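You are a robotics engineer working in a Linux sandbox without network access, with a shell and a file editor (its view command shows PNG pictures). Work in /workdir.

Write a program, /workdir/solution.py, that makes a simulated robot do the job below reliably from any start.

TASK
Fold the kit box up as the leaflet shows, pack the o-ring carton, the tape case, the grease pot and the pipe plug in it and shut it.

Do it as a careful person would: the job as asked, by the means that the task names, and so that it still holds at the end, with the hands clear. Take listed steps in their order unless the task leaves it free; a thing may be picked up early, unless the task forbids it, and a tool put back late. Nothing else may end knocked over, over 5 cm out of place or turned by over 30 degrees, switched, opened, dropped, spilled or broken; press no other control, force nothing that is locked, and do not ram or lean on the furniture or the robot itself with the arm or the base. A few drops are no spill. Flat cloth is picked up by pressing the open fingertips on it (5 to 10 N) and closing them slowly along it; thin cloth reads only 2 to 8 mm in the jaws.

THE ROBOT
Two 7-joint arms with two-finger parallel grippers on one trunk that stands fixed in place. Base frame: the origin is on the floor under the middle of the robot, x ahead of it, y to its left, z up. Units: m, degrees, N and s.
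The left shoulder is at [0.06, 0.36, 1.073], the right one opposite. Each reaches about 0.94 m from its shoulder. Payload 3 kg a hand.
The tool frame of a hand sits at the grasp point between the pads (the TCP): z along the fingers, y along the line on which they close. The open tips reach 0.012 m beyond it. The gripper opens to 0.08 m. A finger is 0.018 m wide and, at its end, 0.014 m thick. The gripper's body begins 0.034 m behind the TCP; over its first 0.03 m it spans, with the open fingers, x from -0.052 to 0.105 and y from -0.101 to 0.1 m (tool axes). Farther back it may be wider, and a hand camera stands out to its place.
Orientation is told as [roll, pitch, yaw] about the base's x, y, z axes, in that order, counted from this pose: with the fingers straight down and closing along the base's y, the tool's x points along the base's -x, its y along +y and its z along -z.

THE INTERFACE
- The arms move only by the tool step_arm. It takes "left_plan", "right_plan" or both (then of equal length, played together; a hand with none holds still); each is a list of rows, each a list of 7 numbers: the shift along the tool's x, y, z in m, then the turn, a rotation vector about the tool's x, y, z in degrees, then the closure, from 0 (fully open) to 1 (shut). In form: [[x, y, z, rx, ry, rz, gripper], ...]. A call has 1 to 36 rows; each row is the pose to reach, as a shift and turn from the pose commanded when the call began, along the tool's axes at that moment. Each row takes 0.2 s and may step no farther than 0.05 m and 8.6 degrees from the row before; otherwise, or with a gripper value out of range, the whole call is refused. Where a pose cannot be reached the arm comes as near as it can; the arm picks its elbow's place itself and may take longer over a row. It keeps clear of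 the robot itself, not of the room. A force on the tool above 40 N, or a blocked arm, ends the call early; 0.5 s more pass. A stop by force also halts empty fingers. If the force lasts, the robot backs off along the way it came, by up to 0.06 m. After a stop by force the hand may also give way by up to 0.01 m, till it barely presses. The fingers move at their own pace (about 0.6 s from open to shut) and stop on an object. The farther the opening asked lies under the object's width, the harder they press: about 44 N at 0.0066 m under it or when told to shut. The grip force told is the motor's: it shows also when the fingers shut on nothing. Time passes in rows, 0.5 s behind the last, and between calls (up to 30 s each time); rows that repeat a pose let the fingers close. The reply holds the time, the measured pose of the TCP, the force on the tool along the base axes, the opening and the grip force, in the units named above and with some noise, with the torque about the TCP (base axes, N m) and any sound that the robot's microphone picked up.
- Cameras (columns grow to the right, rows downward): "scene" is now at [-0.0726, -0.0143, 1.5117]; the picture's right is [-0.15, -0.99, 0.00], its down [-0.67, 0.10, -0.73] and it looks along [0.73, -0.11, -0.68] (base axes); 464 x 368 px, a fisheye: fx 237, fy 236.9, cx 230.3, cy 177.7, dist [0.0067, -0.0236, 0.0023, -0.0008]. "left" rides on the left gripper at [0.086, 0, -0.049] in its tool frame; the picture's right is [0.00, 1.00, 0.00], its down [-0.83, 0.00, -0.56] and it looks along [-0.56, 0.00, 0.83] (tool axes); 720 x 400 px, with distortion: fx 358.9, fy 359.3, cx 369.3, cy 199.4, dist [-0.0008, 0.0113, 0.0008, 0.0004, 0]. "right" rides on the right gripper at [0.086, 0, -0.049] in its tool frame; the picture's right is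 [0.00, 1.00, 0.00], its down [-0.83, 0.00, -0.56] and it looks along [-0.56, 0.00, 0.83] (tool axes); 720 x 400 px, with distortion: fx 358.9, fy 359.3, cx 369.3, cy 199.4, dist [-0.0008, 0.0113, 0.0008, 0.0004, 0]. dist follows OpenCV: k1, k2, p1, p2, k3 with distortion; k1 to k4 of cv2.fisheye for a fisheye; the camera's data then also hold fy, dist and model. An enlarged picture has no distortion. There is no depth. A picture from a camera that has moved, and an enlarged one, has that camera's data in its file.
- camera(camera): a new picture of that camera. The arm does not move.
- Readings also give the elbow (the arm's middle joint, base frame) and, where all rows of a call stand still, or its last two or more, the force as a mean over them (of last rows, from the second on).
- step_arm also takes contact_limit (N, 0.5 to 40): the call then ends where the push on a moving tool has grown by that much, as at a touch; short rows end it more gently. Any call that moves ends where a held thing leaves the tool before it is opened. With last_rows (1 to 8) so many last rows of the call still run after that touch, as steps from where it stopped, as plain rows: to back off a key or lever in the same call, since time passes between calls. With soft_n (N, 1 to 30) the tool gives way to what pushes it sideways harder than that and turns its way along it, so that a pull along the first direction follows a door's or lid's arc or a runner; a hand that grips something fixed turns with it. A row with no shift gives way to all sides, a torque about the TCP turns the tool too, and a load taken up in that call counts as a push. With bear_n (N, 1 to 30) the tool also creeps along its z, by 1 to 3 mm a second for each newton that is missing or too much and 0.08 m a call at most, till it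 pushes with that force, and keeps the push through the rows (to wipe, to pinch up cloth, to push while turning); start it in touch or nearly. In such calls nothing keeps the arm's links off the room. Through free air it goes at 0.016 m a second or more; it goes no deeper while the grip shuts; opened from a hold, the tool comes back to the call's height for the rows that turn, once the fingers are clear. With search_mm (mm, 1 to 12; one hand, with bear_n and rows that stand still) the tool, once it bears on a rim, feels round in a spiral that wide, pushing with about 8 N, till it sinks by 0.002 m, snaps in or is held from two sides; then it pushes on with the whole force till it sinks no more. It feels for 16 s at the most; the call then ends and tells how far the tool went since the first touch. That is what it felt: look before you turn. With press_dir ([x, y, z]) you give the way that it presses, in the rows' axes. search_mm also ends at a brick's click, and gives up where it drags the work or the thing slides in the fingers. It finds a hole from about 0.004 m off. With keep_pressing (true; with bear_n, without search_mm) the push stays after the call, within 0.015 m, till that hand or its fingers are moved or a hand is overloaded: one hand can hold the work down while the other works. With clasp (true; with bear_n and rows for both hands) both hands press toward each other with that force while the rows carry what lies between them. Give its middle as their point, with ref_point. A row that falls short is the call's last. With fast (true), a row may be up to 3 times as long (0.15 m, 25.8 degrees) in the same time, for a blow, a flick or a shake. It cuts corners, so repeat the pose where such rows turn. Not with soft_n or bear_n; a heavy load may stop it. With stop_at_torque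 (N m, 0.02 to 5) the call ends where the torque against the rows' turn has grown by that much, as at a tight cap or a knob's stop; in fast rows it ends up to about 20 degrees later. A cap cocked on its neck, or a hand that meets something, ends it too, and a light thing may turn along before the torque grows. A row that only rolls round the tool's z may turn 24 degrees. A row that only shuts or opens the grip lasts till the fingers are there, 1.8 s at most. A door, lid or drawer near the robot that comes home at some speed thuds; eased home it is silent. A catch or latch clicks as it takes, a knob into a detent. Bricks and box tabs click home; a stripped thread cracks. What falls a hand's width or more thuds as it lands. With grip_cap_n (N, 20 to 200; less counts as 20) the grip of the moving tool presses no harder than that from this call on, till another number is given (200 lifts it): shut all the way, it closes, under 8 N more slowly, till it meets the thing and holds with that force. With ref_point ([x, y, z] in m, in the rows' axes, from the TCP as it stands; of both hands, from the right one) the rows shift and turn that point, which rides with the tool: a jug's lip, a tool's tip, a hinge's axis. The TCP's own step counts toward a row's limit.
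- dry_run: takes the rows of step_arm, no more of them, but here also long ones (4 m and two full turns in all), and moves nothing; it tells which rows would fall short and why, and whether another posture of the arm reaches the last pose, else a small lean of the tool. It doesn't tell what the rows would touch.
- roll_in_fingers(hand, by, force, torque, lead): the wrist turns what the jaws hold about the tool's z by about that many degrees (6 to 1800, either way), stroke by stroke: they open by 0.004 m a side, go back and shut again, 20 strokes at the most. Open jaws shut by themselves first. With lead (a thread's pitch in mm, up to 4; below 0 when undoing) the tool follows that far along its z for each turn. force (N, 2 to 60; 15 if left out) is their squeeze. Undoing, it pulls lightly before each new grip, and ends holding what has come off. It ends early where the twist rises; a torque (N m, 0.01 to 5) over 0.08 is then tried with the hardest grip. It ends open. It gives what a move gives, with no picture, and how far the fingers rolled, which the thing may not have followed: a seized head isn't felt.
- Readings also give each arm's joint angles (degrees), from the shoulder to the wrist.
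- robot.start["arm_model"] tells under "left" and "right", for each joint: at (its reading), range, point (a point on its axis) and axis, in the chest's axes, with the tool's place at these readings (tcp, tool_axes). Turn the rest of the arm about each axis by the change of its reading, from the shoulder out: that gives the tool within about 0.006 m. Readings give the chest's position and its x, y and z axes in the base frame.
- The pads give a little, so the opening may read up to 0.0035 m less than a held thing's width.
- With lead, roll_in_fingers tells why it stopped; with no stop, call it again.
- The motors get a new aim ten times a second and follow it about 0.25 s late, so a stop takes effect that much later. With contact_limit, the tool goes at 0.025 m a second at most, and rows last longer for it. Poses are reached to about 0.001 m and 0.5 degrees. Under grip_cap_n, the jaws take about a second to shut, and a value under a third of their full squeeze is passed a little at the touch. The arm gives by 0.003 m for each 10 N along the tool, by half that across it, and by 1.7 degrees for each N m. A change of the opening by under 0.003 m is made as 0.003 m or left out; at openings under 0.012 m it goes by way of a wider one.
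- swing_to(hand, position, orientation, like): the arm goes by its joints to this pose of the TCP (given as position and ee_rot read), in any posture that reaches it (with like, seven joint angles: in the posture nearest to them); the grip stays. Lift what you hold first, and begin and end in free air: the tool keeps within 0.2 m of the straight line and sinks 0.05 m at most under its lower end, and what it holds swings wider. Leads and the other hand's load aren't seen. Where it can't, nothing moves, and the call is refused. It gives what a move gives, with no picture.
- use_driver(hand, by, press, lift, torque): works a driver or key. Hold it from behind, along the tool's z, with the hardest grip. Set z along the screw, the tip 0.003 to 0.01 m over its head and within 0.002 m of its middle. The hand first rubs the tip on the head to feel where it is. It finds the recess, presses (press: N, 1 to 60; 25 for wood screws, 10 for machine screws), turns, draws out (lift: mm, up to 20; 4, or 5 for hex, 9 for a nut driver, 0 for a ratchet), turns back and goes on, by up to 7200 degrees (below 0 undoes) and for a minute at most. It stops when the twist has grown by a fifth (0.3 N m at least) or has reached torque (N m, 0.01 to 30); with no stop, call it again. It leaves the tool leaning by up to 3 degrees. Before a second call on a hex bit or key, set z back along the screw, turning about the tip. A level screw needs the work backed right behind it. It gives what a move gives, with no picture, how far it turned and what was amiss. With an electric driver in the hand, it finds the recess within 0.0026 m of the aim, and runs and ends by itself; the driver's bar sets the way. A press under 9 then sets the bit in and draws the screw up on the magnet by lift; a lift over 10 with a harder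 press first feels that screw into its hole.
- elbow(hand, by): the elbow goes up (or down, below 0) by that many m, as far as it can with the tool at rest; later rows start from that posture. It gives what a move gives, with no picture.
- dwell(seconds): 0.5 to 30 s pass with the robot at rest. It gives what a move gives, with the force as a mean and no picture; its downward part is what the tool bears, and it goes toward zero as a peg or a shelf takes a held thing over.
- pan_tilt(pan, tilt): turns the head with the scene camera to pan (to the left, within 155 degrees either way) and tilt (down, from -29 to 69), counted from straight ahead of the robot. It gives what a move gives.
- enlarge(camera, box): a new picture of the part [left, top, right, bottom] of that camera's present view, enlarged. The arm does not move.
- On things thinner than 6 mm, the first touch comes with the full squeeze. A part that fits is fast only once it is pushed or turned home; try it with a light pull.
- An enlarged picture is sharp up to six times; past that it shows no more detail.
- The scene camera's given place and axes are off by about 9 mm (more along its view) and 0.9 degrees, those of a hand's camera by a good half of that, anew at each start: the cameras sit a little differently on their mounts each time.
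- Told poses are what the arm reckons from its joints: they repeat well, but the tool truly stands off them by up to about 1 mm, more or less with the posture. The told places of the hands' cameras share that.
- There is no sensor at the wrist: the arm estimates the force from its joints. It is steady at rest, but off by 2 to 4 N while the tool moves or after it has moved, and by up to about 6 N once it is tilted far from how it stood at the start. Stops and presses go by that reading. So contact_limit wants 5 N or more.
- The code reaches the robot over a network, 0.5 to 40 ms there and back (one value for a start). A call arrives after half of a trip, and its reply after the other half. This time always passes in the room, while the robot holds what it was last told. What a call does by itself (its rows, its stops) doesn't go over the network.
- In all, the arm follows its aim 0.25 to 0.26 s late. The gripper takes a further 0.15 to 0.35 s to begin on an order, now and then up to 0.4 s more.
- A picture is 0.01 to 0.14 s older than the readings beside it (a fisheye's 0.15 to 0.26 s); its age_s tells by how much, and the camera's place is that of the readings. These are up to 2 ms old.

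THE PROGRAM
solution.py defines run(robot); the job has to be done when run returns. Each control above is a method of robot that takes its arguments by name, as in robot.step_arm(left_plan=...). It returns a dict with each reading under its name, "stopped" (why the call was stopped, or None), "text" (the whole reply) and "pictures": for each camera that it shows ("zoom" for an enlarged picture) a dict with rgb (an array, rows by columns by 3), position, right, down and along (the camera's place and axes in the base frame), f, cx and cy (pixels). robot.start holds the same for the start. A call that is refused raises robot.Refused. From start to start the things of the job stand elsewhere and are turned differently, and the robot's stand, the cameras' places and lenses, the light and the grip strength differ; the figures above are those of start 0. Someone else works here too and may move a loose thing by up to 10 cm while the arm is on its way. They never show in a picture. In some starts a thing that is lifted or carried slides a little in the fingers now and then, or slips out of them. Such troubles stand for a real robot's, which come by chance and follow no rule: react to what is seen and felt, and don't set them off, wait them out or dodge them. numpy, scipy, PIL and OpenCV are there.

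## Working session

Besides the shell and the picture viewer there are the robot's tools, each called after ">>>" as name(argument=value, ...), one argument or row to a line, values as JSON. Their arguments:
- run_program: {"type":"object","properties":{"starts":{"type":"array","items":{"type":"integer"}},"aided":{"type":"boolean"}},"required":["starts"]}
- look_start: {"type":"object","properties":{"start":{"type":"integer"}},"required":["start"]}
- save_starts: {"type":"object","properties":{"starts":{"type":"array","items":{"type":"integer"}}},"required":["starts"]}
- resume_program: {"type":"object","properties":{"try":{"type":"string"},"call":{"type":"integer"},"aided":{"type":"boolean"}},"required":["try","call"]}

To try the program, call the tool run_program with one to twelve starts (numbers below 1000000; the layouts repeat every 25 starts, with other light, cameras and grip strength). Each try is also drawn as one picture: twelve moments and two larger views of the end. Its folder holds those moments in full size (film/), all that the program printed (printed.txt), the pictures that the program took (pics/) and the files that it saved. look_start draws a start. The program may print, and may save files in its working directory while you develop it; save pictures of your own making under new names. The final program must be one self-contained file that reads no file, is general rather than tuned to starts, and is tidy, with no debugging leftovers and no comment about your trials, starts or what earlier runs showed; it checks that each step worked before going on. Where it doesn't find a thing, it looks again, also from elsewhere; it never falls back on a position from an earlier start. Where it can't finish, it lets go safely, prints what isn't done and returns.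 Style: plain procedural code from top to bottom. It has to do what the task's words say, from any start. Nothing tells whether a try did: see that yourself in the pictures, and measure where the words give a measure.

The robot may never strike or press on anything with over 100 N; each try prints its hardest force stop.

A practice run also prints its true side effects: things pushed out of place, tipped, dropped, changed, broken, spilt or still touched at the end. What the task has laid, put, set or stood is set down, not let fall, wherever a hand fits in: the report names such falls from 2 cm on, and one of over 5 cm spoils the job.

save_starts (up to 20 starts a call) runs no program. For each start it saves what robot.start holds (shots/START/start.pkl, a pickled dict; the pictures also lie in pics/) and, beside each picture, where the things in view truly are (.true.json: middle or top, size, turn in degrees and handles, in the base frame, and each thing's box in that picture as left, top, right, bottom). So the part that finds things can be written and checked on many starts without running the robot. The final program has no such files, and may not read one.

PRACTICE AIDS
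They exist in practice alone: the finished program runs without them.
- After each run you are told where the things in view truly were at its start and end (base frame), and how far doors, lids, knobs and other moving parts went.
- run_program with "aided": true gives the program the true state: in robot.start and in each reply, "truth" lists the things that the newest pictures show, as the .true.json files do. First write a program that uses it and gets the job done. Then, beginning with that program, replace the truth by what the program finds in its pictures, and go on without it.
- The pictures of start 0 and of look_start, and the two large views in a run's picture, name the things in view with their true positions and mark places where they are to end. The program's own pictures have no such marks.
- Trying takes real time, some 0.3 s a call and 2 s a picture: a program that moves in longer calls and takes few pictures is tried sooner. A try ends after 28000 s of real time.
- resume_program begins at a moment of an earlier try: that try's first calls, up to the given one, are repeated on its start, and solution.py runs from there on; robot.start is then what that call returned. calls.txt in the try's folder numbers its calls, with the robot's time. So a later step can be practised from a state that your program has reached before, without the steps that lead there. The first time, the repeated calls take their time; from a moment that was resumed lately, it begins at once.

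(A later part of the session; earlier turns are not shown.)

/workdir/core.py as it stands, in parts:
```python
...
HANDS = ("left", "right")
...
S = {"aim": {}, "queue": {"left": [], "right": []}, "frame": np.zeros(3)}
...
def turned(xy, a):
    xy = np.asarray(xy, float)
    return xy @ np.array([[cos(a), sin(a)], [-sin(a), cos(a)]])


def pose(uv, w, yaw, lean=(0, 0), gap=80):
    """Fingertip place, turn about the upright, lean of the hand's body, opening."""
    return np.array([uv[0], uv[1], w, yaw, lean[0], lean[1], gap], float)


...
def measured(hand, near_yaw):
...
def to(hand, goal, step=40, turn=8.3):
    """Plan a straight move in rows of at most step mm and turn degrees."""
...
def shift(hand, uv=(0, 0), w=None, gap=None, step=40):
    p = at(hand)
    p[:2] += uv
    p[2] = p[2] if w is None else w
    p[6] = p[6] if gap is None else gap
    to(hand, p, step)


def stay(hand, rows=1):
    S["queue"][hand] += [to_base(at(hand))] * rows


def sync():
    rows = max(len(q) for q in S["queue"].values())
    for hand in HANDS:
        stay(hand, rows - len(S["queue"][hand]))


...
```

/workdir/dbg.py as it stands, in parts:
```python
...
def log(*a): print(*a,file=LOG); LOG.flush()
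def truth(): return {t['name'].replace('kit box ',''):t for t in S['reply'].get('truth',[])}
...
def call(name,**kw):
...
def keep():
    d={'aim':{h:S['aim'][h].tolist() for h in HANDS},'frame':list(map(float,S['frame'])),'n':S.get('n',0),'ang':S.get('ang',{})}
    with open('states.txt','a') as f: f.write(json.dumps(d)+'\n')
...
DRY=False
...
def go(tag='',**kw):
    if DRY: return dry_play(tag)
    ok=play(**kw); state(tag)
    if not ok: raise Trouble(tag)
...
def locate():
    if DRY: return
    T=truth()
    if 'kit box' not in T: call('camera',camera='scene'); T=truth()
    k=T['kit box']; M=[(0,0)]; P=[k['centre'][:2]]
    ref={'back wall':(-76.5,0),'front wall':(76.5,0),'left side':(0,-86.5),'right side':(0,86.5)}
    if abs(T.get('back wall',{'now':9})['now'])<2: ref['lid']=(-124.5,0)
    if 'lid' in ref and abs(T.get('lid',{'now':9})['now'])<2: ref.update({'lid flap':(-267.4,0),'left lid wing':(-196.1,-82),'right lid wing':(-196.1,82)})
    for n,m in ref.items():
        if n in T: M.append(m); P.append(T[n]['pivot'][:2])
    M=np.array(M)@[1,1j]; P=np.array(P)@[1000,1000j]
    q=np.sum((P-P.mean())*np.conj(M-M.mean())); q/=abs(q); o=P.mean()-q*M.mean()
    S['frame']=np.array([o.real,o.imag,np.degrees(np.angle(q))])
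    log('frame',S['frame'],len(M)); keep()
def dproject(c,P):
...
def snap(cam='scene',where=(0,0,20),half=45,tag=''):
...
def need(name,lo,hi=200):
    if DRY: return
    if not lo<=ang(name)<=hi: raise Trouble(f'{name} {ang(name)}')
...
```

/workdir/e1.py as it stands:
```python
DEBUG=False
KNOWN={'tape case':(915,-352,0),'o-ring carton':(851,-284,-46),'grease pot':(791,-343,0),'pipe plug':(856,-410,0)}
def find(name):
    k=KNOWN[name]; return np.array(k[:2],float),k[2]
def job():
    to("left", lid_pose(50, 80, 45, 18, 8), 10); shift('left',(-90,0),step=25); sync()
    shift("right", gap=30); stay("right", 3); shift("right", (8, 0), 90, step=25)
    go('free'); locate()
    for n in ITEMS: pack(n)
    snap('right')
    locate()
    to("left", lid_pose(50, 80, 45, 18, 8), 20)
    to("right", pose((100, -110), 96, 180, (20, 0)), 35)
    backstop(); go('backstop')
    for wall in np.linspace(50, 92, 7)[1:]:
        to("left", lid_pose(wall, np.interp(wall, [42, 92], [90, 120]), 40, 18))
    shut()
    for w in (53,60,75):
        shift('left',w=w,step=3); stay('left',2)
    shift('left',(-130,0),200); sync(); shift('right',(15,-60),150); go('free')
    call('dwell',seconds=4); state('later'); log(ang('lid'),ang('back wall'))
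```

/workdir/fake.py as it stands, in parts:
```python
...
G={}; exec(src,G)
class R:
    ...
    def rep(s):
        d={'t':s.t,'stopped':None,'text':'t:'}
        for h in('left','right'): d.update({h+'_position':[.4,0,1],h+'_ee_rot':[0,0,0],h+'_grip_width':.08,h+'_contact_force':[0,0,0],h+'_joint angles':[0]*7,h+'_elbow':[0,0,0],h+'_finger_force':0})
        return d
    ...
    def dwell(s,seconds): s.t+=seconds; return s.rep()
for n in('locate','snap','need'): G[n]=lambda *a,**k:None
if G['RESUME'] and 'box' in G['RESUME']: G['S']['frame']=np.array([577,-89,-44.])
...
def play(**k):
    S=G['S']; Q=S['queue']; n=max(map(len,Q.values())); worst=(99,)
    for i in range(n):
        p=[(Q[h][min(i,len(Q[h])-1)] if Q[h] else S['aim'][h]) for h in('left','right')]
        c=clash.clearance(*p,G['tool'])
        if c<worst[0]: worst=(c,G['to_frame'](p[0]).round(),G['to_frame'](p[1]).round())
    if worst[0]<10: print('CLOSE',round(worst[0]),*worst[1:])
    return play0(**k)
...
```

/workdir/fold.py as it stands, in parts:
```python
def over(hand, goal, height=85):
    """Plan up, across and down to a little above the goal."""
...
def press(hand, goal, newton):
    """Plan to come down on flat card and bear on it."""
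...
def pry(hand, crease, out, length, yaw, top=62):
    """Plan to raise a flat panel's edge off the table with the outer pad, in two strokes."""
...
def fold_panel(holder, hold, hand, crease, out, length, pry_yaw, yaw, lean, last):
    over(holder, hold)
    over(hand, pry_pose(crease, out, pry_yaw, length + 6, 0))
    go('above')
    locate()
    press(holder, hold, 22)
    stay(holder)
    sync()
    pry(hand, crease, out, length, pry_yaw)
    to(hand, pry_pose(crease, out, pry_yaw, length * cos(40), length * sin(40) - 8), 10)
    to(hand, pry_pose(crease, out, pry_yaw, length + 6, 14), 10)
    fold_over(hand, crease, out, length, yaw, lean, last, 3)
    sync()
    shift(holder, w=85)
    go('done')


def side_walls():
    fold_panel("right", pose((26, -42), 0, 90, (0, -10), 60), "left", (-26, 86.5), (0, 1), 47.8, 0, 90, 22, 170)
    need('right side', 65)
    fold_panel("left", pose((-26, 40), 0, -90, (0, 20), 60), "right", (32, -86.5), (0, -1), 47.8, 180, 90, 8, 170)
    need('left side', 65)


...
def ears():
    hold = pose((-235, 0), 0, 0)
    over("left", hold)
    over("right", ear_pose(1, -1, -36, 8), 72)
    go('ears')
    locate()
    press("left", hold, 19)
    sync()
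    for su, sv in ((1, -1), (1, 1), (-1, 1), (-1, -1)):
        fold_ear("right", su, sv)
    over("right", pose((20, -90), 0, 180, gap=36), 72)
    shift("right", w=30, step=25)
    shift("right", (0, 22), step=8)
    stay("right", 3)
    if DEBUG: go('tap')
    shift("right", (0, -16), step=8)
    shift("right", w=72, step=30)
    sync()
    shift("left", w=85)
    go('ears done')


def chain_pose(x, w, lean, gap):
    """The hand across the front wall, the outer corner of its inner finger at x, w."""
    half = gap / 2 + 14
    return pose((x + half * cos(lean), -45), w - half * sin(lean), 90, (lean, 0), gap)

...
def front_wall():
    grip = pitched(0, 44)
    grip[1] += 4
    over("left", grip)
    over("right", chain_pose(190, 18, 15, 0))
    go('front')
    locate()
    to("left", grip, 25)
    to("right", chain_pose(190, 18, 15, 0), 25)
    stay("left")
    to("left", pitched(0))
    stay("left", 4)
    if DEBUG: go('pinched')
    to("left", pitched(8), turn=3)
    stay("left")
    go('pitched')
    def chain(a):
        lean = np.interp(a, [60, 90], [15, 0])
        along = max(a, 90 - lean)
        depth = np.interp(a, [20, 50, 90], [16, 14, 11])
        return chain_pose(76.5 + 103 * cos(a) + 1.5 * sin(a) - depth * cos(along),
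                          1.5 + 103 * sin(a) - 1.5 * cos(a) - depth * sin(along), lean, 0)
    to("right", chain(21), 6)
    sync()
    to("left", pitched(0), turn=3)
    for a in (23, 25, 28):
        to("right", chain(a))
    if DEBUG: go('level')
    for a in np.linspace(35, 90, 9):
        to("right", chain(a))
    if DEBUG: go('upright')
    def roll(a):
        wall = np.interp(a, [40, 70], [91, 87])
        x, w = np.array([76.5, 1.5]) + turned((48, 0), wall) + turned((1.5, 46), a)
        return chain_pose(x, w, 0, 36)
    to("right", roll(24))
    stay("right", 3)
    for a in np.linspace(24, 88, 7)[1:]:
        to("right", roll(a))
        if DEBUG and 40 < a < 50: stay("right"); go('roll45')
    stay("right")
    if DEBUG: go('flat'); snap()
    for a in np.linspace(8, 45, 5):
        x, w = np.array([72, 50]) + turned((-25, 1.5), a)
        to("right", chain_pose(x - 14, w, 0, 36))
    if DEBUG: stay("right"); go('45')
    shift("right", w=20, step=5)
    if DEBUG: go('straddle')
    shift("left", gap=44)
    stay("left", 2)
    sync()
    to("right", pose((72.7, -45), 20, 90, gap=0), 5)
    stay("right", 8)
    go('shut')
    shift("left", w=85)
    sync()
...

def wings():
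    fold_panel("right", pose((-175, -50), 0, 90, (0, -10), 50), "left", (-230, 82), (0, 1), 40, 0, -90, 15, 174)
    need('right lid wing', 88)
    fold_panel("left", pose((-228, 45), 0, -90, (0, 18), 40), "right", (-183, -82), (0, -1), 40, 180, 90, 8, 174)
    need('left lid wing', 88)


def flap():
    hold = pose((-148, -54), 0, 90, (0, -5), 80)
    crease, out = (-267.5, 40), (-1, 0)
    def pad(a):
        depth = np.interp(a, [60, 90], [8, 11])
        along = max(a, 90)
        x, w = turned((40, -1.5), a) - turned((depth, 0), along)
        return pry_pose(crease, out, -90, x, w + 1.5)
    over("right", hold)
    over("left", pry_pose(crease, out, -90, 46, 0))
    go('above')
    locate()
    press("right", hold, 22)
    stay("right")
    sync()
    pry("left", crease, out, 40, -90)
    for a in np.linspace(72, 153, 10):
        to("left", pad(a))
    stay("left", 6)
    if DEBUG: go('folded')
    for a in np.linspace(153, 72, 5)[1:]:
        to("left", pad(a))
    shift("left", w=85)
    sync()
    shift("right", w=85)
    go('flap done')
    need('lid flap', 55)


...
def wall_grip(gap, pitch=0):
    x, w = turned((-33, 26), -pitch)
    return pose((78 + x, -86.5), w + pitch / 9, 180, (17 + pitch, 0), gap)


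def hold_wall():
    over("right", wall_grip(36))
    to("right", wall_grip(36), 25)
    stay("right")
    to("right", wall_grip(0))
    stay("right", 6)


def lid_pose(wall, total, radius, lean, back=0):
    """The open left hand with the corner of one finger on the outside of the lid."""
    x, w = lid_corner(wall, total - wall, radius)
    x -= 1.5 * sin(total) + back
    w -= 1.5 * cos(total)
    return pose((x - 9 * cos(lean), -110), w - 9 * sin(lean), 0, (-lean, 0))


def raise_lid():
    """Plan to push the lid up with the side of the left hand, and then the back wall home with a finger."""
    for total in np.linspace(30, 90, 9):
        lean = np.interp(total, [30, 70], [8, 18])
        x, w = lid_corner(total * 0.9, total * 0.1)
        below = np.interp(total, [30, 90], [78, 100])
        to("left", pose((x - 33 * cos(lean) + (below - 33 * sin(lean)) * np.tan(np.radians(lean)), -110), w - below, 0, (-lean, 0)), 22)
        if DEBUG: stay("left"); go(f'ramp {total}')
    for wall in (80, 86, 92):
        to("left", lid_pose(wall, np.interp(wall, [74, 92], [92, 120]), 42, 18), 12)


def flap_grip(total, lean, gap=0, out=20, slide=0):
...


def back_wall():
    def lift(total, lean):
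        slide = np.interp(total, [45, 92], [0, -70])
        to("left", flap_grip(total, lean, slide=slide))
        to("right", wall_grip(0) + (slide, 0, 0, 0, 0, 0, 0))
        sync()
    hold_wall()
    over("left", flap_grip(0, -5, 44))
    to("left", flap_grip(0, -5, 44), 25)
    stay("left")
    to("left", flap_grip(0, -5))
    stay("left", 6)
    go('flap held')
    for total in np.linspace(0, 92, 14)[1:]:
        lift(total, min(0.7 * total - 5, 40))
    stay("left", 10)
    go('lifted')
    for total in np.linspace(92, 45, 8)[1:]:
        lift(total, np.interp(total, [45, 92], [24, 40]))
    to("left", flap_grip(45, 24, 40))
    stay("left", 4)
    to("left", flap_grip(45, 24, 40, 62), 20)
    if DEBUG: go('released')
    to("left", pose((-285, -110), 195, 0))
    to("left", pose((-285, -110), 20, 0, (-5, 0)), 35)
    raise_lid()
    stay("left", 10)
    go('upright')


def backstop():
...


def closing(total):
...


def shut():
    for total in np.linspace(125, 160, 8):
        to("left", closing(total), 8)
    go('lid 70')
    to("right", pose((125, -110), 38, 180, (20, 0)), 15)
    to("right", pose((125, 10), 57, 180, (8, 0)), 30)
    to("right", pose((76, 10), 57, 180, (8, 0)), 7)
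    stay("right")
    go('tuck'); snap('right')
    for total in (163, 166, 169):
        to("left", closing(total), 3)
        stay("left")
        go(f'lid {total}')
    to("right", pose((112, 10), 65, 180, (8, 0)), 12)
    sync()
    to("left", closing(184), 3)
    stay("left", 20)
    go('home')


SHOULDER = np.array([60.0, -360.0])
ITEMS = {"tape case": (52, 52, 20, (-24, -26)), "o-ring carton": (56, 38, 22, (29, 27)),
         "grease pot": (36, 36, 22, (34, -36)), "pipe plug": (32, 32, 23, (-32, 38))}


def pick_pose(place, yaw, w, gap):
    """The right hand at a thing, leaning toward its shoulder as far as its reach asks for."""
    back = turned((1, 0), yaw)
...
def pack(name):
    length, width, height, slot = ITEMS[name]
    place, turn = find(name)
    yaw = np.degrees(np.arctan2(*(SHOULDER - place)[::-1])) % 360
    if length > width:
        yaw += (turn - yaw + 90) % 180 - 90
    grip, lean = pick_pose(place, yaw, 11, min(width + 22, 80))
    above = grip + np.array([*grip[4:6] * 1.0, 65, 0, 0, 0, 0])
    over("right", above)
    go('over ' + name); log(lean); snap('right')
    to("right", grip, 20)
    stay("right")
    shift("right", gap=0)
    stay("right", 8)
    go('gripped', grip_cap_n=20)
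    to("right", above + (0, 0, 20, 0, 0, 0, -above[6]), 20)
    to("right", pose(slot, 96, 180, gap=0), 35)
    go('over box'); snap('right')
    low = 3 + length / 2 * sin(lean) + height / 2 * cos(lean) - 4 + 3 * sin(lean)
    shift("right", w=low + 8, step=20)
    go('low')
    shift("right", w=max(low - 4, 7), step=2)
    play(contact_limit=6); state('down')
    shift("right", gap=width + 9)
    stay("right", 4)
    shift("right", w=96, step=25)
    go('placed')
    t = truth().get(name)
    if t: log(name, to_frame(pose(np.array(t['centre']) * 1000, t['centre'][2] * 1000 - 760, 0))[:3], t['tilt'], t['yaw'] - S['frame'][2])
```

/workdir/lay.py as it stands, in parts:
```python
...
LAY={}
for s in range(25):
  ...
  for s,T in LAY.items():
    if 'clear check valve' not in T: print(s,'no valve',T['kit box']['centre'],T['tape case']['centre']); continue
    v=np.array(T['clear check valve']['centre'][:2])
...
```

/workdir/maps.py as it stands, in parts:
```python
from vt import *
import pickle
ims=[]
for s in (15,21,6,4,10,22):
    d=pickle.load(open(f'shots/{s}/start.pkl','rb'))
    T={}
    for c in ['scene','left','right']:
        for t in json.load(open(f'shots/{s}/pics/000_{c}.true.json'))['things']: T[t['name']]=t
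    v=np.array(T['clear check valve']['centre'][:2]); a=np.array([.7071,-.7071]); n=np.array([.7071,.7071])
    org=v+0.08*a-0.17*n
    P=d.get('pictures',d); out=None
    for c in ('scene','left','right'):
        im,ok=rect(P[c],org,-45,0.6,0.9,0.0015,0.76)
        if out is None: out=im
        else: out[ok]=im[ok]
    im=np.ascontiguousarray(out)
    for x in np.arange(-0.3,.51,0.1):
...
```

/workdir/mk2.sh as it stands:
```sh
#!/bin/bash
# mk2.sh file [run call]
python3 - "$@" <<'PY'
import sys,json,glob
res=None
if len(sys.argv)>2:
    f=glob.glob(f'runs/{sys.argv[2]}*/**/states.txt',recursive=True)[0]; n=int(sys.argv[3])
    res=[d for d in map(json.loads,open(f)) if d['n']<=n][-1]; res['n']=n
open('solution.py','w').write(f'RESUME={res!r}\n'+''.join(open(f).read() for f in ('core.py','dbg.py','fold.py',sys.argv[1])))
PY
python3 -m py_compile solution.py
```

```bash
cd /workdir && python3 - <<'E'
s=open('fold.py').read()
a=s.index('    shift("right", w=20, step=5)\n    if DEBUG: go(\'straddle\')'); b=s.index('def wings():')
s=s[:a]+'''    shift("right", w=7.5, step=5)
    stay("right")
    go('straddle')
    shift("left", gap=44)
    stay("left", 3)
    shift("left", w=90)
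    to("left", pose((-150, 70), 100, 0))
    sync()
    to("right", pose((72.7, -45), 7.5, 90, gap=0))
    stay("right", 6)
    shift("right", w=-3, step=2.5)
    stay("right", 2)
    shift("right", gap=14)
    stay("right", 4)
    shift("right", w=-6, step=2.5)
    stay("right", 2)
    go('seated')
    shift("right", gap=30)
    stay("right", 3)
    shift("right", w=25, step=15)
    shift("right", gap=0)
    stay("right", 5)
    shift("right", (60, 0), step=15)
    stay("right")
    shift("right", gap=36)
    stay("right", 3)
    shift("right", w=85)
    go('front done')
    S["frame"][:2] += turned((60, 0), S["frame"][2])
    look('front done', "right")
    need('inner wall', 80, 95)


'''+s[b:]
s=s.replace('''    go('above')
    locate()
    press(holder, hold, 22)
    stay(holder)
    sync()
    pry(''','''    go('above')
    look('above', "left", "right")
    press(holder, hold, 22)
    stay(holder)
    go('held')
    look('held', hand)
    pry(''')
s=s.replace('''    shift(holder, w=85)
    go('done')
''','''    shift(holder, w=85)
    go('done')
    look('done', "left", "right")
''')
s=s.replace('''    go('ears')
    locate()
''','''    go('ears')
    look('ears', "left", "right")
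''')
s=s.replace('''    shift("left", w=85)
    go('ears done')
''','''    shift("left", w=85)
    to("right", pose((70, 0), 120, 180))
    go('ears done')
    call("elbow", hand="right", by=0.3)
    look('ears done', "left", "right")
    for name in ('left front ear', 'right front ear', 'left back ear', 'right back ear'):
        need(name, 70)
''')
s=s.replace('''    go('front')
    locate()
''','''    go('front')
    look('front', "left", "right")
''')
s=s.replace('''    go('pitched')
''','''    go('pitched')
    look('pitched', "left", "right", keep=True)
''')
s=s.replace('''    if DEBUG: go('upright')
    def roll''','''    go('upright')
    look('upright', "left", "right", keep=True)
    def roll''')
s=s.replace('''    go('above')
    locate()
    press("right", hold, 22)
    stay("right")
    sync()
''','''    go('above')
    look('flap', "left", "right")
    press("right", hold, 22)
    stay("right")
    go('held')
    look('flap held', "left")
''')
s=s.replace('''    go('flap done')
''','''    go('flap done')
    look('flap done', "left", "right")
''')
s=s.replace('''def hold_wall():
    over("right", wall_grip(36))
''','''def hold_wall():
''')
s=s.replace('''    hold_wall()
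    over("left", flap_grip(0, -5, 44))
''','''    over("right", wall_grip(36))
    over("left", flap_grip(0, -5, 44))
    go('back')
    look('back', "left", "right")
    hold_wall()
''')
s=s.replace("        if DEBUG: stay(\"left\"); go(f'ramp {total}')\n","")
s=s.replace('''    stay("left", 10)
    go('upright')
''','''    stay("left", 10)
    go('upright')
    to("left", lid_pose(50, 80, 45, 18, 8), 10)
    shift("left", (-90, 0), step=25)
    sync()
    shift("right", gap=30)
    stay("right", 3)
    shift("right", (8, 0), 90, step=25)
    to("right", pose((70, 0), 120, 180))
    go('open')
    look('open', "left", "right")
''')
s=s.replace('''def shut():
''','''def shut():
    to("right", pose((70, 0), 120, 180))
    go('packed')
    look('packed', "right")
    to("left", lid_pose(50, 80, 45, 18, 8), 20)
    backstop()
    sync()
    for wall in np.linspace(50, 92, 7)[1:]:
        to("left", lid_pose(wall, np.interp(wall, [42, 92], [90, 120]), 40, 18))
''')
s=s.replace('''    go('tuck'); snap('right')
    for total in (163, 166, 169):
        to("left", closing(total), 3)
        stay("left")
        go(f'lid {total}')
''','''    sync()
    to("left", closing(169), 3)
    stay("left", 2)
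    go('tucked')
''')
s=s.replace('''    stay("left", 20)
    go('home')
''','''    stay("left", 20)
    go('home')
    shift("left", w=60, step=3)
    shift("left", w=100, step=20)
    to("left", pose((-170, 0), 130, 0))
    sync()
    to("right", pose((130, 0), 100, 180))
    go('clear')
    look('shut', "left", "right")
    need('lid', 88)
''')
s=s.replace('''    go('over ' + name); log(lean); snap('right')
''','''    go('over ' + name)
    look(name, "right", keep=True)
    place, turn = find(name)
    grip, lean = pick_pose(place, yaw, 11, min(width + 22, 80))
''')
s=s.replace('''    go('over box'); snap('right')
''','''    go('over box')
    look('carry ' + name, "right", keep=True)
''').replace("    go('low')\n","    play()\n")
s+='''

def survey():
    to("left", pose((-200, 0), 200, -90), 45)
    to("right", pose((80, 0), 200, 90), 45)
    go('view a')
    look('view a', "left", "right")
    to("left", pose((-200, 0), 100, 0))
    to("right", pose((40, 0), 100, 180))
    go('view b')
    look('view b', "left", "right")


def drag(goal):
    for attempt in range(4):
        way = turned(goal[:2] - S["frame"][:2], -S["frame"][2])
        turn = goal[2] - S["frame"][2]
        log('off', way, round(turn, 1))
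        if np.hypot(*way) < 7 and abs(turn) < 2.5:
            return
        for hand, u, yaw in (("left", -200, 0), ("right", 40, 180)):
            press(hand, pose((u, 0), 0, yaw), 9)
        sync()
        far = max(np.hypot(*(turned((u, 0), turn) + way - (u, 0))) for u in (-200, 40))
        for part in np.linspace(0, 1.12, int(far / 8) + 3):
            for hand, u, yaw in (("left", -200, 0), ("right", 40, 180)):
                to(hand, pose(turned((u, 0), turn * part) + way * part, -0.5, yaw + turn * part))
        for hand in HANDS:
            stay(hand)
            shift(hand, w=12, step=6)
            shift(hand, w=100)
        go('dragged')
        look('dragged', "left", "right")
'''
open('fold.py','w').write(s)
d=open('dbg.py').read()
d+='''
import pickle
DATA=[]
def look(tag,*hands,keep=False):
    if DRY: return
    P={}; T={}
    for h in hands:
        r=call('camera',camera=h); p=dict(r['pictures'][h]); p['rgb']=cv2.imencode('.png',p['rgb'])[1]; P[h]=p; T.update(truth())
    S['reply']['truth']=list(T.values()); S.setdefault('seen',{}).update(T); before=S['frame'].copy()
    if not keep: locate()
    DATA.append(dict(tag=tag,pictures=P,truth=T,ang=dict(S.get('ang',{})),before=before,frame=S['frame'].copy(),aim={h:measured(h,S['aim'][h][3]) for h in HANDS}))
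    pickle.dump(DATA,open('data.pkl','wb'))
def find(name):
    t=S['seen'][name]; return np.array(t['centre'][:2])*1000,t['yaw']
'''
d=d.replace("    log('frame',S['frame'],len(M)); keep()","    keep()")
open('dbg.py','w').write(d)
import lay,numpy as np
can={}
for k,T in lay.LAY.items():
    if 'clear check valve' in T:
        v=np.array(T['clear check valve']['centre'][:2]); can[tuple(T['kit box']['centre'][:2])]=(v*1000+68*lay.a-287*lay.n).round().tolist()
open('canon.py','w').write('CANON=%r\n'%can)
E
cat canon.py > e1.py; cat >> e1.py <<'E'
DEBUG=False
def job():
    S['seen']=truth(); k=truth()['kit box']['centre'][:2]
    goal=np.array([*CANON[min(CANON,key=lambda c:np.hypot(c[0]-k[0],c[1]-k[1]))],-45.])
    locate(); survey(); drag(goal)
    side_walls(); ears(); front_wall(); wings(); flap(); back_wall()
    for n in ITEMS: pack(n)
    shut()
E
python3 - <<'E'
s=open('/workdir/fake.py').read()
s=s.replace("for n in('locate','snap','need'): G[n]=lambda *a,**k:None","""for n in('snap','need','look'): G[n]=lambda *a,**k:None
def loc():
    if not G['RESUME'] and not G['S']['frame'].any(): G['S']['frame']=np.array([600,-60,-40.])
G['locate']=loc; G['find']=lambda n:(np.array([850,-300.]),-46)
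if not G['RESUME']: G['truth']=lambda:{'kit box':{'centre':[.62,-.05,.76],'yaw':0,'tilt':0}}""")
s=s.replace("h+'_position':[.4,0,1]","h+'_position':[.4,0 if h=='left' else -.37,1]")
open('/workdir/fake.py','w').write(s)
E
./mk2.sh e1.py && python3 fake.py
```

```text
CLOSE 7 [-26. 100.  85.   0.   0.   2.  80.] [ 27. -43.  86.  98.   0.  -9.  60.]
CLOSE 1 [-26.  73.  33.   0.   0.   2.  80.] [ 26. -42.  -4.  90.  -0. -10.  60.]
CLOSE 4 [-26.  81.  85.   8.  -0.  21.  60.] [ 31. -95.  85. 172.  -0.  -3.  80.]
CLOSE 7 [-26.  40.  -2. -90.   0.  20.  60.] [ 32. -68.  36. 180.  -0.  -2.  80.]
CLOSE 2 [-35.  86.  24.   0. -10.   0.   0.] [ 69. -45.  69.  90.   0.   0.  36.]
CLOSE 2 [-35.  86.  57.   0. -10.  -0.  44.] [ 71. -45.   8.  90.   0.   0.  36.]
CLOSE 9 [-230.   88.   85.    0.    0.    2.   80.] [-175.  -50.   85.   90.   -0.  -10.   50.]
CLOSE 2 [-230.   60.   30.    0.    0.    2.   80.] [-175.  -50.   -4.   90.   -0.  -10.   50.]
CLOSE 5 [-228.   45.   85.  -90.    0.   18.   40.] [-183.  -88.   85.  180.   -0.   -2.   80.]
CLOSE 9 [-228.   45.   51.  -90.    0.   18.   40.] [-183.  -88.   85.  180.   -0.   -2.   80.]
CLOSE 2 [-228.   45.   -3.  -90.    0.   18.   40.] [-183.  -60.   30.  180.   -0.   -2.   80.]
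sim time 321.0
[]
```

>>> run_program(
  starts=[2,3,1,13],
  aided=true,
)

```text
start 2: the program ran to its end; ended at 216 s after 87 calls; force stops 0; side effects: none; picture: runs/048_start2/film.png
truly, at the start (base frame, m): kit box middle [0.641, 0.007, 0.761], turned 54.0 degrees; o-ring carton middle [0.866, -0.232, 0.775], turned -43.0 degrees; kit box inside top [0.639, 0.008, 0.763], turned 54.0 degrees; tape case middle [0.934, -0.296, 0.774], turned -43.0 degrees; grease pot middle [0.81, -0.294, 0.775], turned -43.0 degrees; pipe plug middle [0.878, -0.357, 0.775], turned -28.0 degrees; outlet union nut middle [0.746, 0.172, 0.791], turned 21.0 degrees; outlet tailpiece middle [0.753, 0.154, 0.791], turned -159.0 degrees; clear check valve middle [0.724, 0.229, 0.791], turned 21.0 degrees; kit box right back ear middle [0.624, 0.155, 0.761], turned to -0.0 degrees (shut 90.0, open 0.0); kit box right side middle [0.706, 0.096, 0.761], turned to -0.0 degrees (shut 90.0, open 0.0); inlet union nut middle [0.702, 0.286, 0.791], turned -159.0 degrees; inlet tailpiece middle [0.695, 0.303, 0.791], turned 21.0 degrees; kit box back wall middle [0.559, 0.066, 0.761], turned to 0.0 degrees (shut 90.0, open 0.0); kit box right lid wing middle [0.538, 0.205, 0.761], turned to 0.0 degrees (shut 90.0, open 0.0); kit box right front ear middle [0.789, 0.036, 0.761], turned to 0.0 degrees (shut 90.0, open 0.0)
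truly, at the end (base frame, m): kit box middle [0.624, -0.06, 0.762], turned 46.0 degrees; kit box inside top [0.623, -0.058, 0.763], turned 46.0 degrees; kit box left lid wing middle [0.424, 0.019, 0.78], turned to 95.3 degrees (shut 90.0, open 0.0); kit box right lid wing middle [0.535, 0.136, 0.78], turned to 93.1 degrees (shut 90.0, open 0.0); kit box left back ear middle [0.528, -0.051, 0.786], turned to 84.7 degrees (shut 90.0, open 0.0); kit box lid flap middle [0.416, 0.138, 0.763], turned to 3.0 degrees (shut 90.0, open 0.0); kit box lid middle [0.482, 0.075, 0.761], turned to 0.0 degrees (shut 90.0, open 0.0); kit box back wall middle [0.551, 0.01, 0.761], turned to -0.0 degrees (shut 90.0, open 0.0); kit box right back ear middle [0.61, 0.036, 0.786], turned to 84.5 degrees (shut 90.0, open 0.0); kit box left side middle [0.564, -0.123, 0.786], turned to 89.2 degrees (shut 90.0, open 0.0); kit box right side middle [0.684, 0.003, 0.786], turned to 89.2 degrees (shut 90.0, open 0.0); kit box wall top middle [0.677, -0.11, 0.81], turned to 89.0 degrees (shut 90.0, open 0.0); kit box inner wall middle [0.675, -0.108, 0.786], turned to 90.1 degrees (shut 90.0, open 0.0); kit box front wall middle [0.68, -0.113, 0.786], turned to 89.4 degrees (shut 90.0, open 0.0)
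truly, parts that move: kit box right back ear turns from 90 (shut) to 0 (open) degrees: -0 at the start, -28.9 to 85.1 on the way, 84.5 at the end; kit box right side turns from 90 (shut) to 0 (open) degrees: -0 at the start, -0 to 135.1 on the way, 89.2 at the end; kit box back wall turns from 90 (shut) to 0 (open) degrees: 0 at the start, -0.4 to 6.8 on the way, -0 at the end; kit box right lid wing turns from 90 (shut) to 0 (open) degrees: 0 at the start, 0 to 142.7 on the way, 93.1 at the end; kit box right front ear turns from 90 (shut) to 0 (open) degrees: 0 at the start, -31.4 to 89.9 on the way, 89.6 at the end; kit box lid turns from 90 (shut) to 0 (open) degrees: -0 at the start, -0 to 0.2 on the way, 0 at the end; kit box front wall turns from 90 (shut) to 0 (open) degrees: 0 at the start, 0 to 90.4 on the way, 89.4 at the end; kit box wall top turns from 90 (shut) to 0 (open) degrees: 0 at the start, 0 to 97.7 on the way, 89 at the end

start 3: the program ran to its end; ended at 141 s after 59 calls; force stops 1, the hardest at 40 N; side effects: kit box front is still touched; kit box inner is still touched; picture: runs/048_start3/film.png
truly, at the start (base frame, m): kit box middle [0.546, -0.146, 0.761], turned 71.0 degrees; o-ring carton middle [0.79, -0.375, 0.775], turned -46.0 degrees; kit box inside top [0.545, -0.146, 0.763], turned 71.0 degrees; tape case middle [0.853, -0.443, 0.774], turned -46.0 degrees; grease pot middle [0.73, -0.433, 0.775], turned -46.0 degrees; pipe plug middle [0.794, -0.5, 0.775], turned -31.0 degrees; clear check valve middle [0.653, 0.087, 0.791], turned 21.0 degrees; kit box right back ear middle [0.487, -0.009, 0.761], turned to -0.0 degrees (shut 90.0, open 0.0); outlet union nut middle [0.675, 0.03,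 0.791], turned 21.0 degrees; outlet tailpiece middle [0.682, 0.013, 0.791], turned -159.0 degrees; kit box right side middle [0.582, -0.041, 0.761], turned to -0.0 degrees (shut 90.0, open 0.0); inlet union nut middle [0.631, 0.144, 0.791], turned -159.0 degrees; inlet tailpiece middle [0.625, 0.162, 0.791], turned 21.0 degrees; kit box right lid wing middle [0.39, 0.013, 0.761], turned to 0.0 degrees (shut 90.0, open 0.0); kit box back wall middle [0.451, -0.114, 0.761], turned to 0.0 degrees (shut 90.0, open 0.0); kit box right front ear middle [0.679, -0.075, 0.761], turned to -0.0 degrees (shut 90.0, open 0.0)
truly, at the end (base frame, m): kit box middle [0.505, -0.165, 0.762], turned 47.0 degrees; kit box inside top [0.504, -0.164, 0.763], turned 47.0 degrees; kit box left front ear middle [0.52, -0.257, 0.786], turned to 89.5 degrees (shut 90.0, open 0.0); kit box front wall middle [0.561, -0.217, 0.786], turned to 89.1 degrees (shut 90.0, open 0.0); kit box inner wall middle [0.554, -0.21, 0.788], turned to 97.8 degrees (shut 90.0, open 0.0); kit box wall top middle [0.559, -0.215, 0.811], turned to 73.6 degrees (shut 90.0, open 0.0); kit box left side middle [0.446, -0.229, 0.786], turned to 88.3 degrees (shut 90.0, open 0.0); kit box right front ear middle [0.598, -0.172, 0.786], turned to 89.5 degrees (shut 90.0, open 0.0); kit box right back ear middle [0.49, -0.069, 0.786], turned to 85.3 degrees (shut 90.0, open 0.0); kit box right lid wing middle [0.426, 0.044, 0.762], turned to 0.2 degrees (shut 90.0, open 0.0); kit box lid middle [0.36, -0.032, 0.761], turned to -0.0 degrees (shut 90.0, open 0.0); kit box back wall middle [0.431, -0.097, 0.761], turned to -0.0 degrees (shut 90.0, open 0.0); kit box left back ear middle [0.408, -0.158, 0.786], turned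 to 84.9 degrees (shut 90.0, open 0.0); kit box right side middle [0.564, -0.101, 0.786], turned to 88.3 degrees (shut 90.0, open 0.0); kit box lid flap middle [0.293, 0.03, 0.762], turned to 0.0 degrees (shut 90.0, open 0.0); kit box left lid wing middle [0.29, -0.104, 0.762], turned to 0.1 degrees (shut 90.0, open 0.0)
truly, parts that move: kit box right back ear turns from 90 (shut) to 0 (open) degrees: -0 at the start, -28.5 to 85.6 on the way, 85.3 at the end; kit box right side turns from 90 (shut) to 0 (open) degrees: -0 at the start, -0 to 134.7 on the way, 88.3 at the end; kit box right lid wing turns from 90 (shut) to 0 (open) degrees: 0 at the start, 0 to 0.2 on the way, 0.2 at the end; kit box back wall turns from 90 (shut) to 0 (open) degrees: 0 at the start, -0.3 to 7.2 on the way, -0 at the end; kit box right front ear turns from 90 (shut) to 0 (open) degrees: -0 at the start, -30.7 to 89.6 on the way, 89.5 at the end; kit box front wall turns from 90 (shut) to 0 (open) degrees: 0 at the start, 0 to 89.8 on the way, 89.1 at the end; kit box lid turns from 90 (shut) to 0 (open) degrees: -0 at the start, -0 to 0.2 on the way, -0 at the end; kit box wall top turns from 90 (shut) to 0 (open) degrees: 0 at the start, 0 to 97.4 on the way, 73.6 at the end

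start 1: the program ran to its end; ended at 146 s after 58 calls; force stops 0; side effects: none; picture: runs/048_start1/film.png
truly, at the start (base frame, m): kit box middle [0.565, -0.074, 0.761], turned 28.0 degrees; o-ring carton middle [0.835, -0.327, 0.775], turned -38.0 degrees; kit box inside top [0.564, -0.072, 0.763], turned 28.0 degrees; tape case middle [0.907, -0.386, 0.774], turned -38.0 degrees; grease pot middle [0.783, -0.393, 0.775], turned -38.0 degrees; pipe plug middle [0.856, -0.451, 0.775], turned -23.0 degrees; outlet union nut middle [0.711, 0.066, 0.791], turned 21.0 degrees; outlet tailpiece middle [0.717, 0.048, 0.791], turned -159.0 degrees; clear check valve middle [0.689, 0.123, 0.791], turned 21.0 degrees; inlet union nut middle [0.667, 0.18, 0.791], turned -159.0 degrees; kit box right back ear middle [0.616, 0.066, 0.761], turned to -0.0 degrees (shut 90.0, open 0.0); inlet tailpiece middle [0.66, 0.197, 0.791], turned 21.0 degrees; kit box right side middle [0.663, -0.022, 0.761], turned to -0.0 degrees (shut 90.0, open 0.0); kit box right lid wing middle [0.561, 0.149, 0.761], turned to 0.0 degrees (shut 90.0, open 0.0); kit box back wall middle [0.518, 0.016, 0.761], turned to 0.0 degrees (shut 90.0, open 0.0); kit box right front ear middle [0.711, -0.113, 0.761], turned to 0.0 degrees (shut 90.0, open 0.0)
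truly, at the end (base frame, m): kit box middle [0.583, -0.172, 0.762], turned 45.0 degrees; o-ring carton middle [0.835, -0.327, 0.775], turned -38.0 degrees; kit box inside top [0.582, -0.171, 0.763], turned 45.0 degrees; grease pot middle [0.783, -0.393, 0.775], turned -38.0 degrees; kit box wall top middle [0.636, -0.224, 0.81], turned to 75.2 degrees (shut 90.0, open 0.0); kit box left front ear middle [0.595, -0.265, 0.786], turned to 89.6 degrees (shut 90.0, open 0.0); kit box inner wall middle [0.633, -0.221, 0.788], turned to 103.6 degrees (shut 90.0, open 0.0); kit box front wall middle [0.638, -0.226, 0.786], turned to 89.6 degrees (shut 90.0, open 0.0); kit box left side middle [0.522, -0.234, 0.786], turned to 88.5 degrees (shut 90.0, open 0.0); kit box right lid wing middle [0.513, 0.04, 0.762], turned to 0.3 degrees (shut 90.0, open 0.0); kit box right front ear middle [0.676, -0.183, 0.786], turned to 89.6 degrees (shut 90.0, open 0.0); kit box lid middle [0.444, -0.034, 0.761], turned to 0.1 degrees (shut 90.0, open 0.0); kit box lid flap middle [0.38, 0.03, 0.762], turned to 0.1 degrees (shut 90.0, open 0.0); kit box right back ear middle [0.572, -0.076, 0.786], turned to 84.4 degrees (shut 90.0, open 0.0); kit box left back ear middle [0.488, -0.162, 0.786], turned to 85.3 degrees (shut 90.0, open 0.0); kit box right side middle [0.645, -0.11, 0.786], turned to 88.5 degrees (shut 90.0, open 0.0)
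truly, parts that move: kit box right back ear turns from 90 (shut) to 0 (open) degrees: -0 at the start, -28.5 to 84.9 on the way, 84.4 at the end; kit box right side turns from 90 (shut) to 0 (open) degrees: -0 at the start, -0 to 135.4 on the way, 88.5 at the end; kit box right lid wing turns from 90 (shut) to 0 (open) degrees: 0 at the start, 0 to 0.3 on the way, 0.3 at the end; kit box back wall turns from 90 (shut) to 0 (open) degrees: 0 at the start, -0.2 to 7.6 on the way, -0 at the end; kit box right front ear turns from 90 (shut) to 0 (open) degrees: 0 at the start, -30.9 to 90.9 on the way, 89.6 at the end; kit box lid turns from 90 (shut) to 0 (open) degrees: -0 at the start, -0 to 0.2 on the way, 0.1 at the end; kit box front wall turns from 90 (shut) to 0 (open) degrees: 0 at the start, 0 to 90.5 on the way, 89.6 at the end; kit box wall top turns from 90 (shut) to 0 (open) degrees: 0 at the start, 0 to 97.8 on the way, 75.2 at the end

start 13: the program ran to its end; ended at 215 s after 87 calls; force stops 0; side effects: none; picture: runs/048_start13/film.png
truly, at the start (base frame, m): kit box middle [0.643, -0.031, 0.761], turned 42.0 degrees; o-ring carton middle [0.851, -0.254, 0.775], turned -57.0 degrees; kit box inside top [0.642, -0.03, 0.763], turned 42.0 degrees; tape case middle [0.901, -0.332, 0.774], turned -57.0 degrees; grease pot middle [0.781, -0.3, 0.775], turned -57.0 degrees; pipe plug middle [0.832, -0.378, 0.775], turned -42.0 degrees; inlet union nut middle [0.702, 0.215, 0.791], turned -159.0 degrees; inlet tailpiece middle [0.695, 0.232, 0.791], turned 21.0 degrees; clear check valve middle [0.724, 0.158, 0.791], turned 21.0 degrees; kit box right lid wing middle [0.583, 0.184, 0.761], turned to 0.0 degrees (shut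 90.0, open 0.0); kit box right back ear middle [0.657, 0.118, 0.761], turned to -0.0 degrees (shut 90.0, open 0.0); outlet union nut middle [0.746, 0.101, 0.791], turned 21.0 degrees; outlet tailpiece middle [0.753, 0.084, 0.791], turned -159.0 degrees; kit box lid middle [0.511, 0.114, 0.761], turned to -0.0 degrees (shut 90.0, open 0.0); kit box back wall middle [0.575, 0.043, 0.761], turned to 0.0 degrees (shut 90.0, open 0.0); kit box right side middle [0.725, 0.044, 0.761], turned to -0.0 degrees (shut 90.0, open 0.0)
truly, at the end (base frame, m): kit box middle [0.624, -0.128, 0.762], turned 46.0 degrees; kit box inside top [0.623, -0.127, 0.763], turned 46.0 degrees; kit box left lid wing middle [0.424, -0.049, 0.78], turned to 95.2 degrees (shut 90.0, open 0.0); kit box right lid wing middle [0.536, 0.068, 0.78], turned to 93.2 degrees (shut 90.0, open 0.0); kit box left back ear middle [0.528, -0.12, 0.786], turned to 84.7 degrees (shut 90.0, open 0.0); kit box lid flap middle [0.416, 0.069, 0.763], turned to 3.9 degrees (shut 90.0, open 0.0); kit box lid middle [0.482, 0.007, 0.761], turned to 0.0 degrees (shut 90.0, open 0.0); kit box back wall middle [0.551, -0.059, 0.762], turned to -0.0 degrees (shut 90.0, open 0.0); kit box right back ear middle [0.61, -0.033, 0.786], turned to 83.9 degrees (shut 90.0, open 0.0); kit box left side middle [0.564, -0.191, 0.786], turned to 89.3 degrees (shut 90.0, open 0.0); kit box right side middle [0.684, -0.065, 0.786], turned to 89.3 degrees (shut 90.0, open 0.0); kit box inner wall middle [0.675, -0.176, 0.786], turned to 89.2 degrees (shut 90.0, open 0.0)
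truly, parts that move: kit box right lid wing turns from 90 (shut) to 0 (open) degrees: 0 at the start, 0 to 142.6 on the way, 93.2 at the end; kit box right back ear turns from 90 (shut) to 0 (open) degrees: -0 at the start, -28.2 to 84.5 on the way, 83.9 at the end; kit box lid turns from 90 (shut) to 0 (open) degrees: -0 at the start, -0.2 to 0.2 on the way, 0 at the end; kit box back wall turns from 90 (shut) to 0 (open) degrees: 0 at the start, -1.2 to 7.5 on the way, -0 at the end; kit box right side turns from 90 (shut) to 0 (open) degrees: -0 at the start, -0 to 135 on the way, 89.3 at the end; kit box front wall turns from 90 (shut) to 0 (open) degrees: 0 at the start, 0 to 90.4 on the way, 89.4 at the end; kit box wall top turns from 90 (shut) to 0 (open) degrees: 0 at the start, 0 to 97.7 on the way, 90 at the end; kit box inner wall turns from 90 (shut) to 0 (open) degrees: 0 at the start, 0 to 89.2 on the way, 89.2 at the end
```

```bash
cd /workdir; cat > logs.sh <<'E'
#!/bin/bash
# logs.sh N [tail] : last N runs
for d in $(ls -d runs/* | sort | tail -$1); do echo "== $d"; tail -${2:-200} $d/log.txt | sed -E 's/ q\[[^]]*\]//g; s/\[ +/[/g; s/ +/ /g; s/\. / /g; s/\.\]/]/g' | cut -c1-${3:-210}; tail -3 $d/printed.txt; done
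E
chmod +x logs.sh; ./logs.sh 4 8
```

```text
== runs/048_start1
#45 front t=118 L[-35.1 89.9 84.9] F[-1 -2 -0] g43.5 R[203.6 -45.5 84.8] F[-2 1 0] g0.0 | LBE=86 RBE=85 box[0 0 2] y0 t0
#48 pitched t=122 L[-38.6 86 29.6] F[0 -2 3] g2.9 R[203.7 -45.4 15 ] F[-2 1 0] g0.0 | BW=8 RS=90 box[-0 0 12] y0 t8
#51 upright t=126 L[-35.1 85.7 24.4] F[-2 0 2] g2.9 R[92.7 -45.2 93.8] F[3 -0 -1] g0.0 | FW=83 IW=6 LFE=89 LS=86 RFE=89 RS=91 WT=7 box[-0 -1 4] y0 t1
#54 straddle t=131 R[70.2 -44.8 8.2] F[-3 0 4] g36.3 | FW=90 IW=58 LFE=92 LS=90 RFE=91 RS=90 WT=98 box[1 0 2] y1 t0
#55 seated t=138 L[-150.8 69.1 99.5] F[1 -1 0] g80.0 R[73.5 -44.5 6.5] F[-4 -9 31] g15.2 | FW=89 IW=100 LFE=90 LS=88 RFE=90 WT=72 box[4 1 2] y0 t0
#56 front done t=146 R[132.5 -45.7 85.2] F[-0 1 -0] g36.3 | IW=104 WT=75 box[63 -1 2] y0 t0
TROUBLE inner wall 103.6
real 269
== runs/048_start13
#68 above t=174 L[-227.9 44.4 84.8] F[-0 0 -2] g39.9 R[-183.5 -88.2 84.6] F[1 0 0] g79.6 | box[-0 0 2] y-0 t0
#71 held t=176 L[-227.8 44.4 5.5] F[-9 -3 24] g39.9 | box[1 -1 2] y-0 t0
#75 done t=198 L[-228.6 44.6 84.7] F[-0 -0 -1] g39.9 R[-183.6 -111.7 84.5] F[1 -0 1] g0.0 | LLW=95 box[1 3 2] y0 t0
#78 above t=199 L[-273.9 39.7 85 ] F[-1 -0 0] g80.1 R[-148.3 -54.3 84.7] F[1 1 0] g79.7 | box[-0 -1 2] y-0 t0
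#81 held t=202 R[-148 -54.2 3.8] F[-1 -7 22] g79.7 | box[0 1 2] y-0 t0
#84 flap done t=215 L[-241.3 39.5 85 ] F[-2 -2 1] g80.1 R[-147.6 -54.5 84 ] F[1 0 0] g79.7 | LF=4 box[2 -2 2] y-1 t0
TROUBLE lid flap 3.9
real 382
== runs/048_start2
#68 above t=174 L[-227.9 45.2 85.4] F[-0 1 0] g40.0 R[-182.5 -87.9 84.1] F[0 0 0] g79.5 | box[-0 0 2] y0 t0
#71 held t=177 L[-227.9 45 5.5] F[-7 -4 26] g39.8 | box[-0 -0 2] y0 t0
#75 done t=199 L[-228.4 45 85.3] F[0 -0 -1] g40.0 R[-182.7 -111.9 84.5] F[1 -0 -0] g0.0 | LLW=95 box[1 4 2] y0 t0
#78 above t=200 L[-273.8 40.2 85.1] F[1 -1 1] g80.0 R[-147.8 -54.8 84.4] F[2 -1 0] g79.6 | box[0 0 2] y-0 t0
#81 held t=202 R[-148.2 -53.7 3.6] F[-2 -5 19] g79.6 | box[0 0 2] y-0 t0
#84 flap done t=216 L[-241.4 40 84.3] F[-1 -0 -1] g80.0 R[-148.1 -56.1 84.5] F[0 1 -1] g79.6 | LF=3 box[3 -2 2] y-1 t0
TROUBLE lid flap 3.0
real 399
== runs/048_start3
#48 front t=123 L[-35 90.2 85.1] F[0 -1 -1] g43.7 R[203.9 -45 84.4] F[1 -1 0] g0.0 | LBE=85 RBE=86 box[0 0 2] y0 t0
#51 pitched t=126 L[-39 85.8 30.1] F[1 -0 1] g2.9 R[204 -45.6 14.2] F[1 -1 0] g0.0 | BW=7 RS=90 box[-1 -1 12] y-0 t8
#54 upright t=130 L[-35.1 85.6 24.7] F[-1 -1 3] g2.9 R[93.1 -46.1 92.9] F[3 0 0] g0.0 | FW=83 IW=6 LFE=89 LS=86 RFE=89 WT=6 box[-0 -2 2] y-0 t0
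#57 straddle t=135 R[70.6 -44.8 8.4] F[0 0 5] g36.5 | FW=90 IW=60 LFE=91 LS=90 WT=97 box[1 -1 1] y1 t0
 STOP 58 stopped in row 25 (right hand): the force on the tool passed its limit at 40 N (the readings are from after the stop); the commanded pose is now the measured one
#58 seated t=141 L[-150.1 70.3 99.6] F[1 -1 0] g79.9 R[74.1 -44.4 6.6] F[1 1 1] g16.3 | FW=89 IW=98 LFE=90 LS=88 WT=74 box[5 0 1] y-0 t0
TROUBLE seated
real 263
```

```bash
cd /workdir; grep -h -A1 -E "pry[12]" runs/045_start15/log.txt runs/044_start15/log.txt | sed -E 's/ q\[[^]]*\]//g; s/\[ +/[/g; s/ +/ /g' | cut -c1-200 | head -12; for s in 2 13; do grep -E "straddle|seated|heard|off|dragged" runs/048_start$s/log.txt | sed -E 's/ q\[[^]]*\]//g; s/\[ +/[/g; s/ +/ /g'| cut -c1-200; done; grep -E "^off" runs/048_start[13]/log.txt; python3 - <<'E'
import json,glob,numpy as np
for f in sorted(glob.glob('/workdir/runs/048*/joints.txt')):
    J=[json.loads(l) for l in open(f)]
    L=np.array([j[1] for j in J]); R=np.array([j[2] for j in J]); n=np.array([j[0] for j in J])
    print(f[14:26],'minq6 L',L[:,5].min(),n[L[:,5].argmin()],'R',R[:,5].min(),n[R[:,5].argmin()],'q3 R',R[:,2].round()[::3].astype(int).tolist())
E
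```

```text
#78 pry1 t=232 L[-258. 39.3 17.3] F[0. 2. -0.] g80.1 R[-145.2 -52.8 3.7] F[1. -4. 17.] g79.5 | LF=3 box[4. 1. 2.] y-1 t0
#79 pry2 t=236 L[-247.6 40.2 30.5] F[-7. 2. 3.] g80.1 | LF=55 box[4. -0. 2.] y-1 t0
#80 folded t=240 L[-202.6 39.5 19.4] F[-1. 1. 5.] g80.1 | LF=145 box[4. 1. 2.] y-1 t0
off [-41.3 -65.6] -9.1
#7 dragged t=13 L[-243.5 -38.7 100.8] F[0. 0. -0.] g80.0 R[-6.9 -80.8 99.7] F[1. -1. 0.] g80.0 | box[-38. -55. 2.] y-7 t0
off [-1.6 -11. ] -2.4
#10 dragged t=17 L[-202.2 -3.4 100.4] F[1. -1. -1.] g80.0 R[37.7 -14.2 99.8] F[1. -1. 0.] g80.0 | box[-1. -7. 2.] y-1 t0
off [-0.3 -3.3] -0.8
#54 straddle t=129 R[70.4 -44.4 8.3] F[-1. 0. 3.] g36.3 | FW=90 IW=58 LFE=92 LS=90 WT=98 box[2. 0. 2.] y1 t0
 ! 55 heard: click, click
#55 seated t=137 L[-150.5 69.4 99.6] F[1. -0. -0.] g80.0 R[73. -43.5 4.5] F[-1. -6. 23.] g14.3 | FW=89 IW=89 LFE=90 LS=89 WT=90 box[1. 1. 2.] y-0 t0
off [-4.1 -96.6] 2.7
#7 dragged t=13 L[-205. -119.4 99.9] F[-2. -1. -1.] g80.1 R[35.1 -106.9 99.9] F[-0. 0. 0.] g80.1 | box[-4. -78. 2.] y4 t0
off [-1. -18.9] -0.9
#10 dragged t=18 L[-201.3 -18.2 99.7] F[-0. 0. -1.] g80.1 R[38.8 -23. 100. ] F[1. 1. -0.] g80.1 | box[-0. -14. 2.] y-1 t0
off [-0.6 -4.6] -0.4
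#54 straddle t=129 R[70.2 -44.6 8. ] F[-2. -1. 3.] g36.4 | FW=90 IW=58 LFE=92 LS=90 RFE=90 RS=90 WT=98 box[1. -0. 2.] y1 t0
 ! 55 heard: click, click
#55 seated t=137 L[-150.3 69.8 100.5] F[-2. 0. 2.] g79.9 R[73.4 -43.7 5.1] F[-3. -6. 24.] g14.3 | FW=89 IW=88 LFE=90 LS=89 RFE=90 WT=91 box[0. 2. 3.] y-0 t1
runs/048_start1/log.txt:off [ 33.6 -53.1] 17.2
runs/048_start1/log.txt:off [ -1.  -13.5] 3.5
runs/048_start1/log.txt:off [-0.6 -2.2] 0.6
runs/048_start3/log.txt:off [-39.7 -32.6] -26.1
runs/048_start3/log.txt:off [ -4.6 -13.3] -8.4
runs/048_start3/log.txt:off [-0.5 -6. ] -3.7
runs/048_start3/log.txt:off [ 0.  -2.9] -1.8
048_start1/j minq6 L 9.7 48 R 4.1 16 q3 R [13, 31, 12, 34, 26, 25, 44, 13, 9]
048_start13/ minq6 L 9.9 48 R 3.8 61 q3 R [12, 30, 11, 34, 27, 28, 57, 9, 6, 13, 6, 31, 15, 7]
048_start2/j minq6 L 7.7 48 R 8.9 61 q3 R [15, 30, 10, 32, 27, 28, 55, -10, -11, -9, -4, 7, -13, -8]
048_start3/j minq6 L 9.3 51 R 0.0 19 q3 R [15, 23, 13, 18, 22, 10, 10, 64, 17]
```

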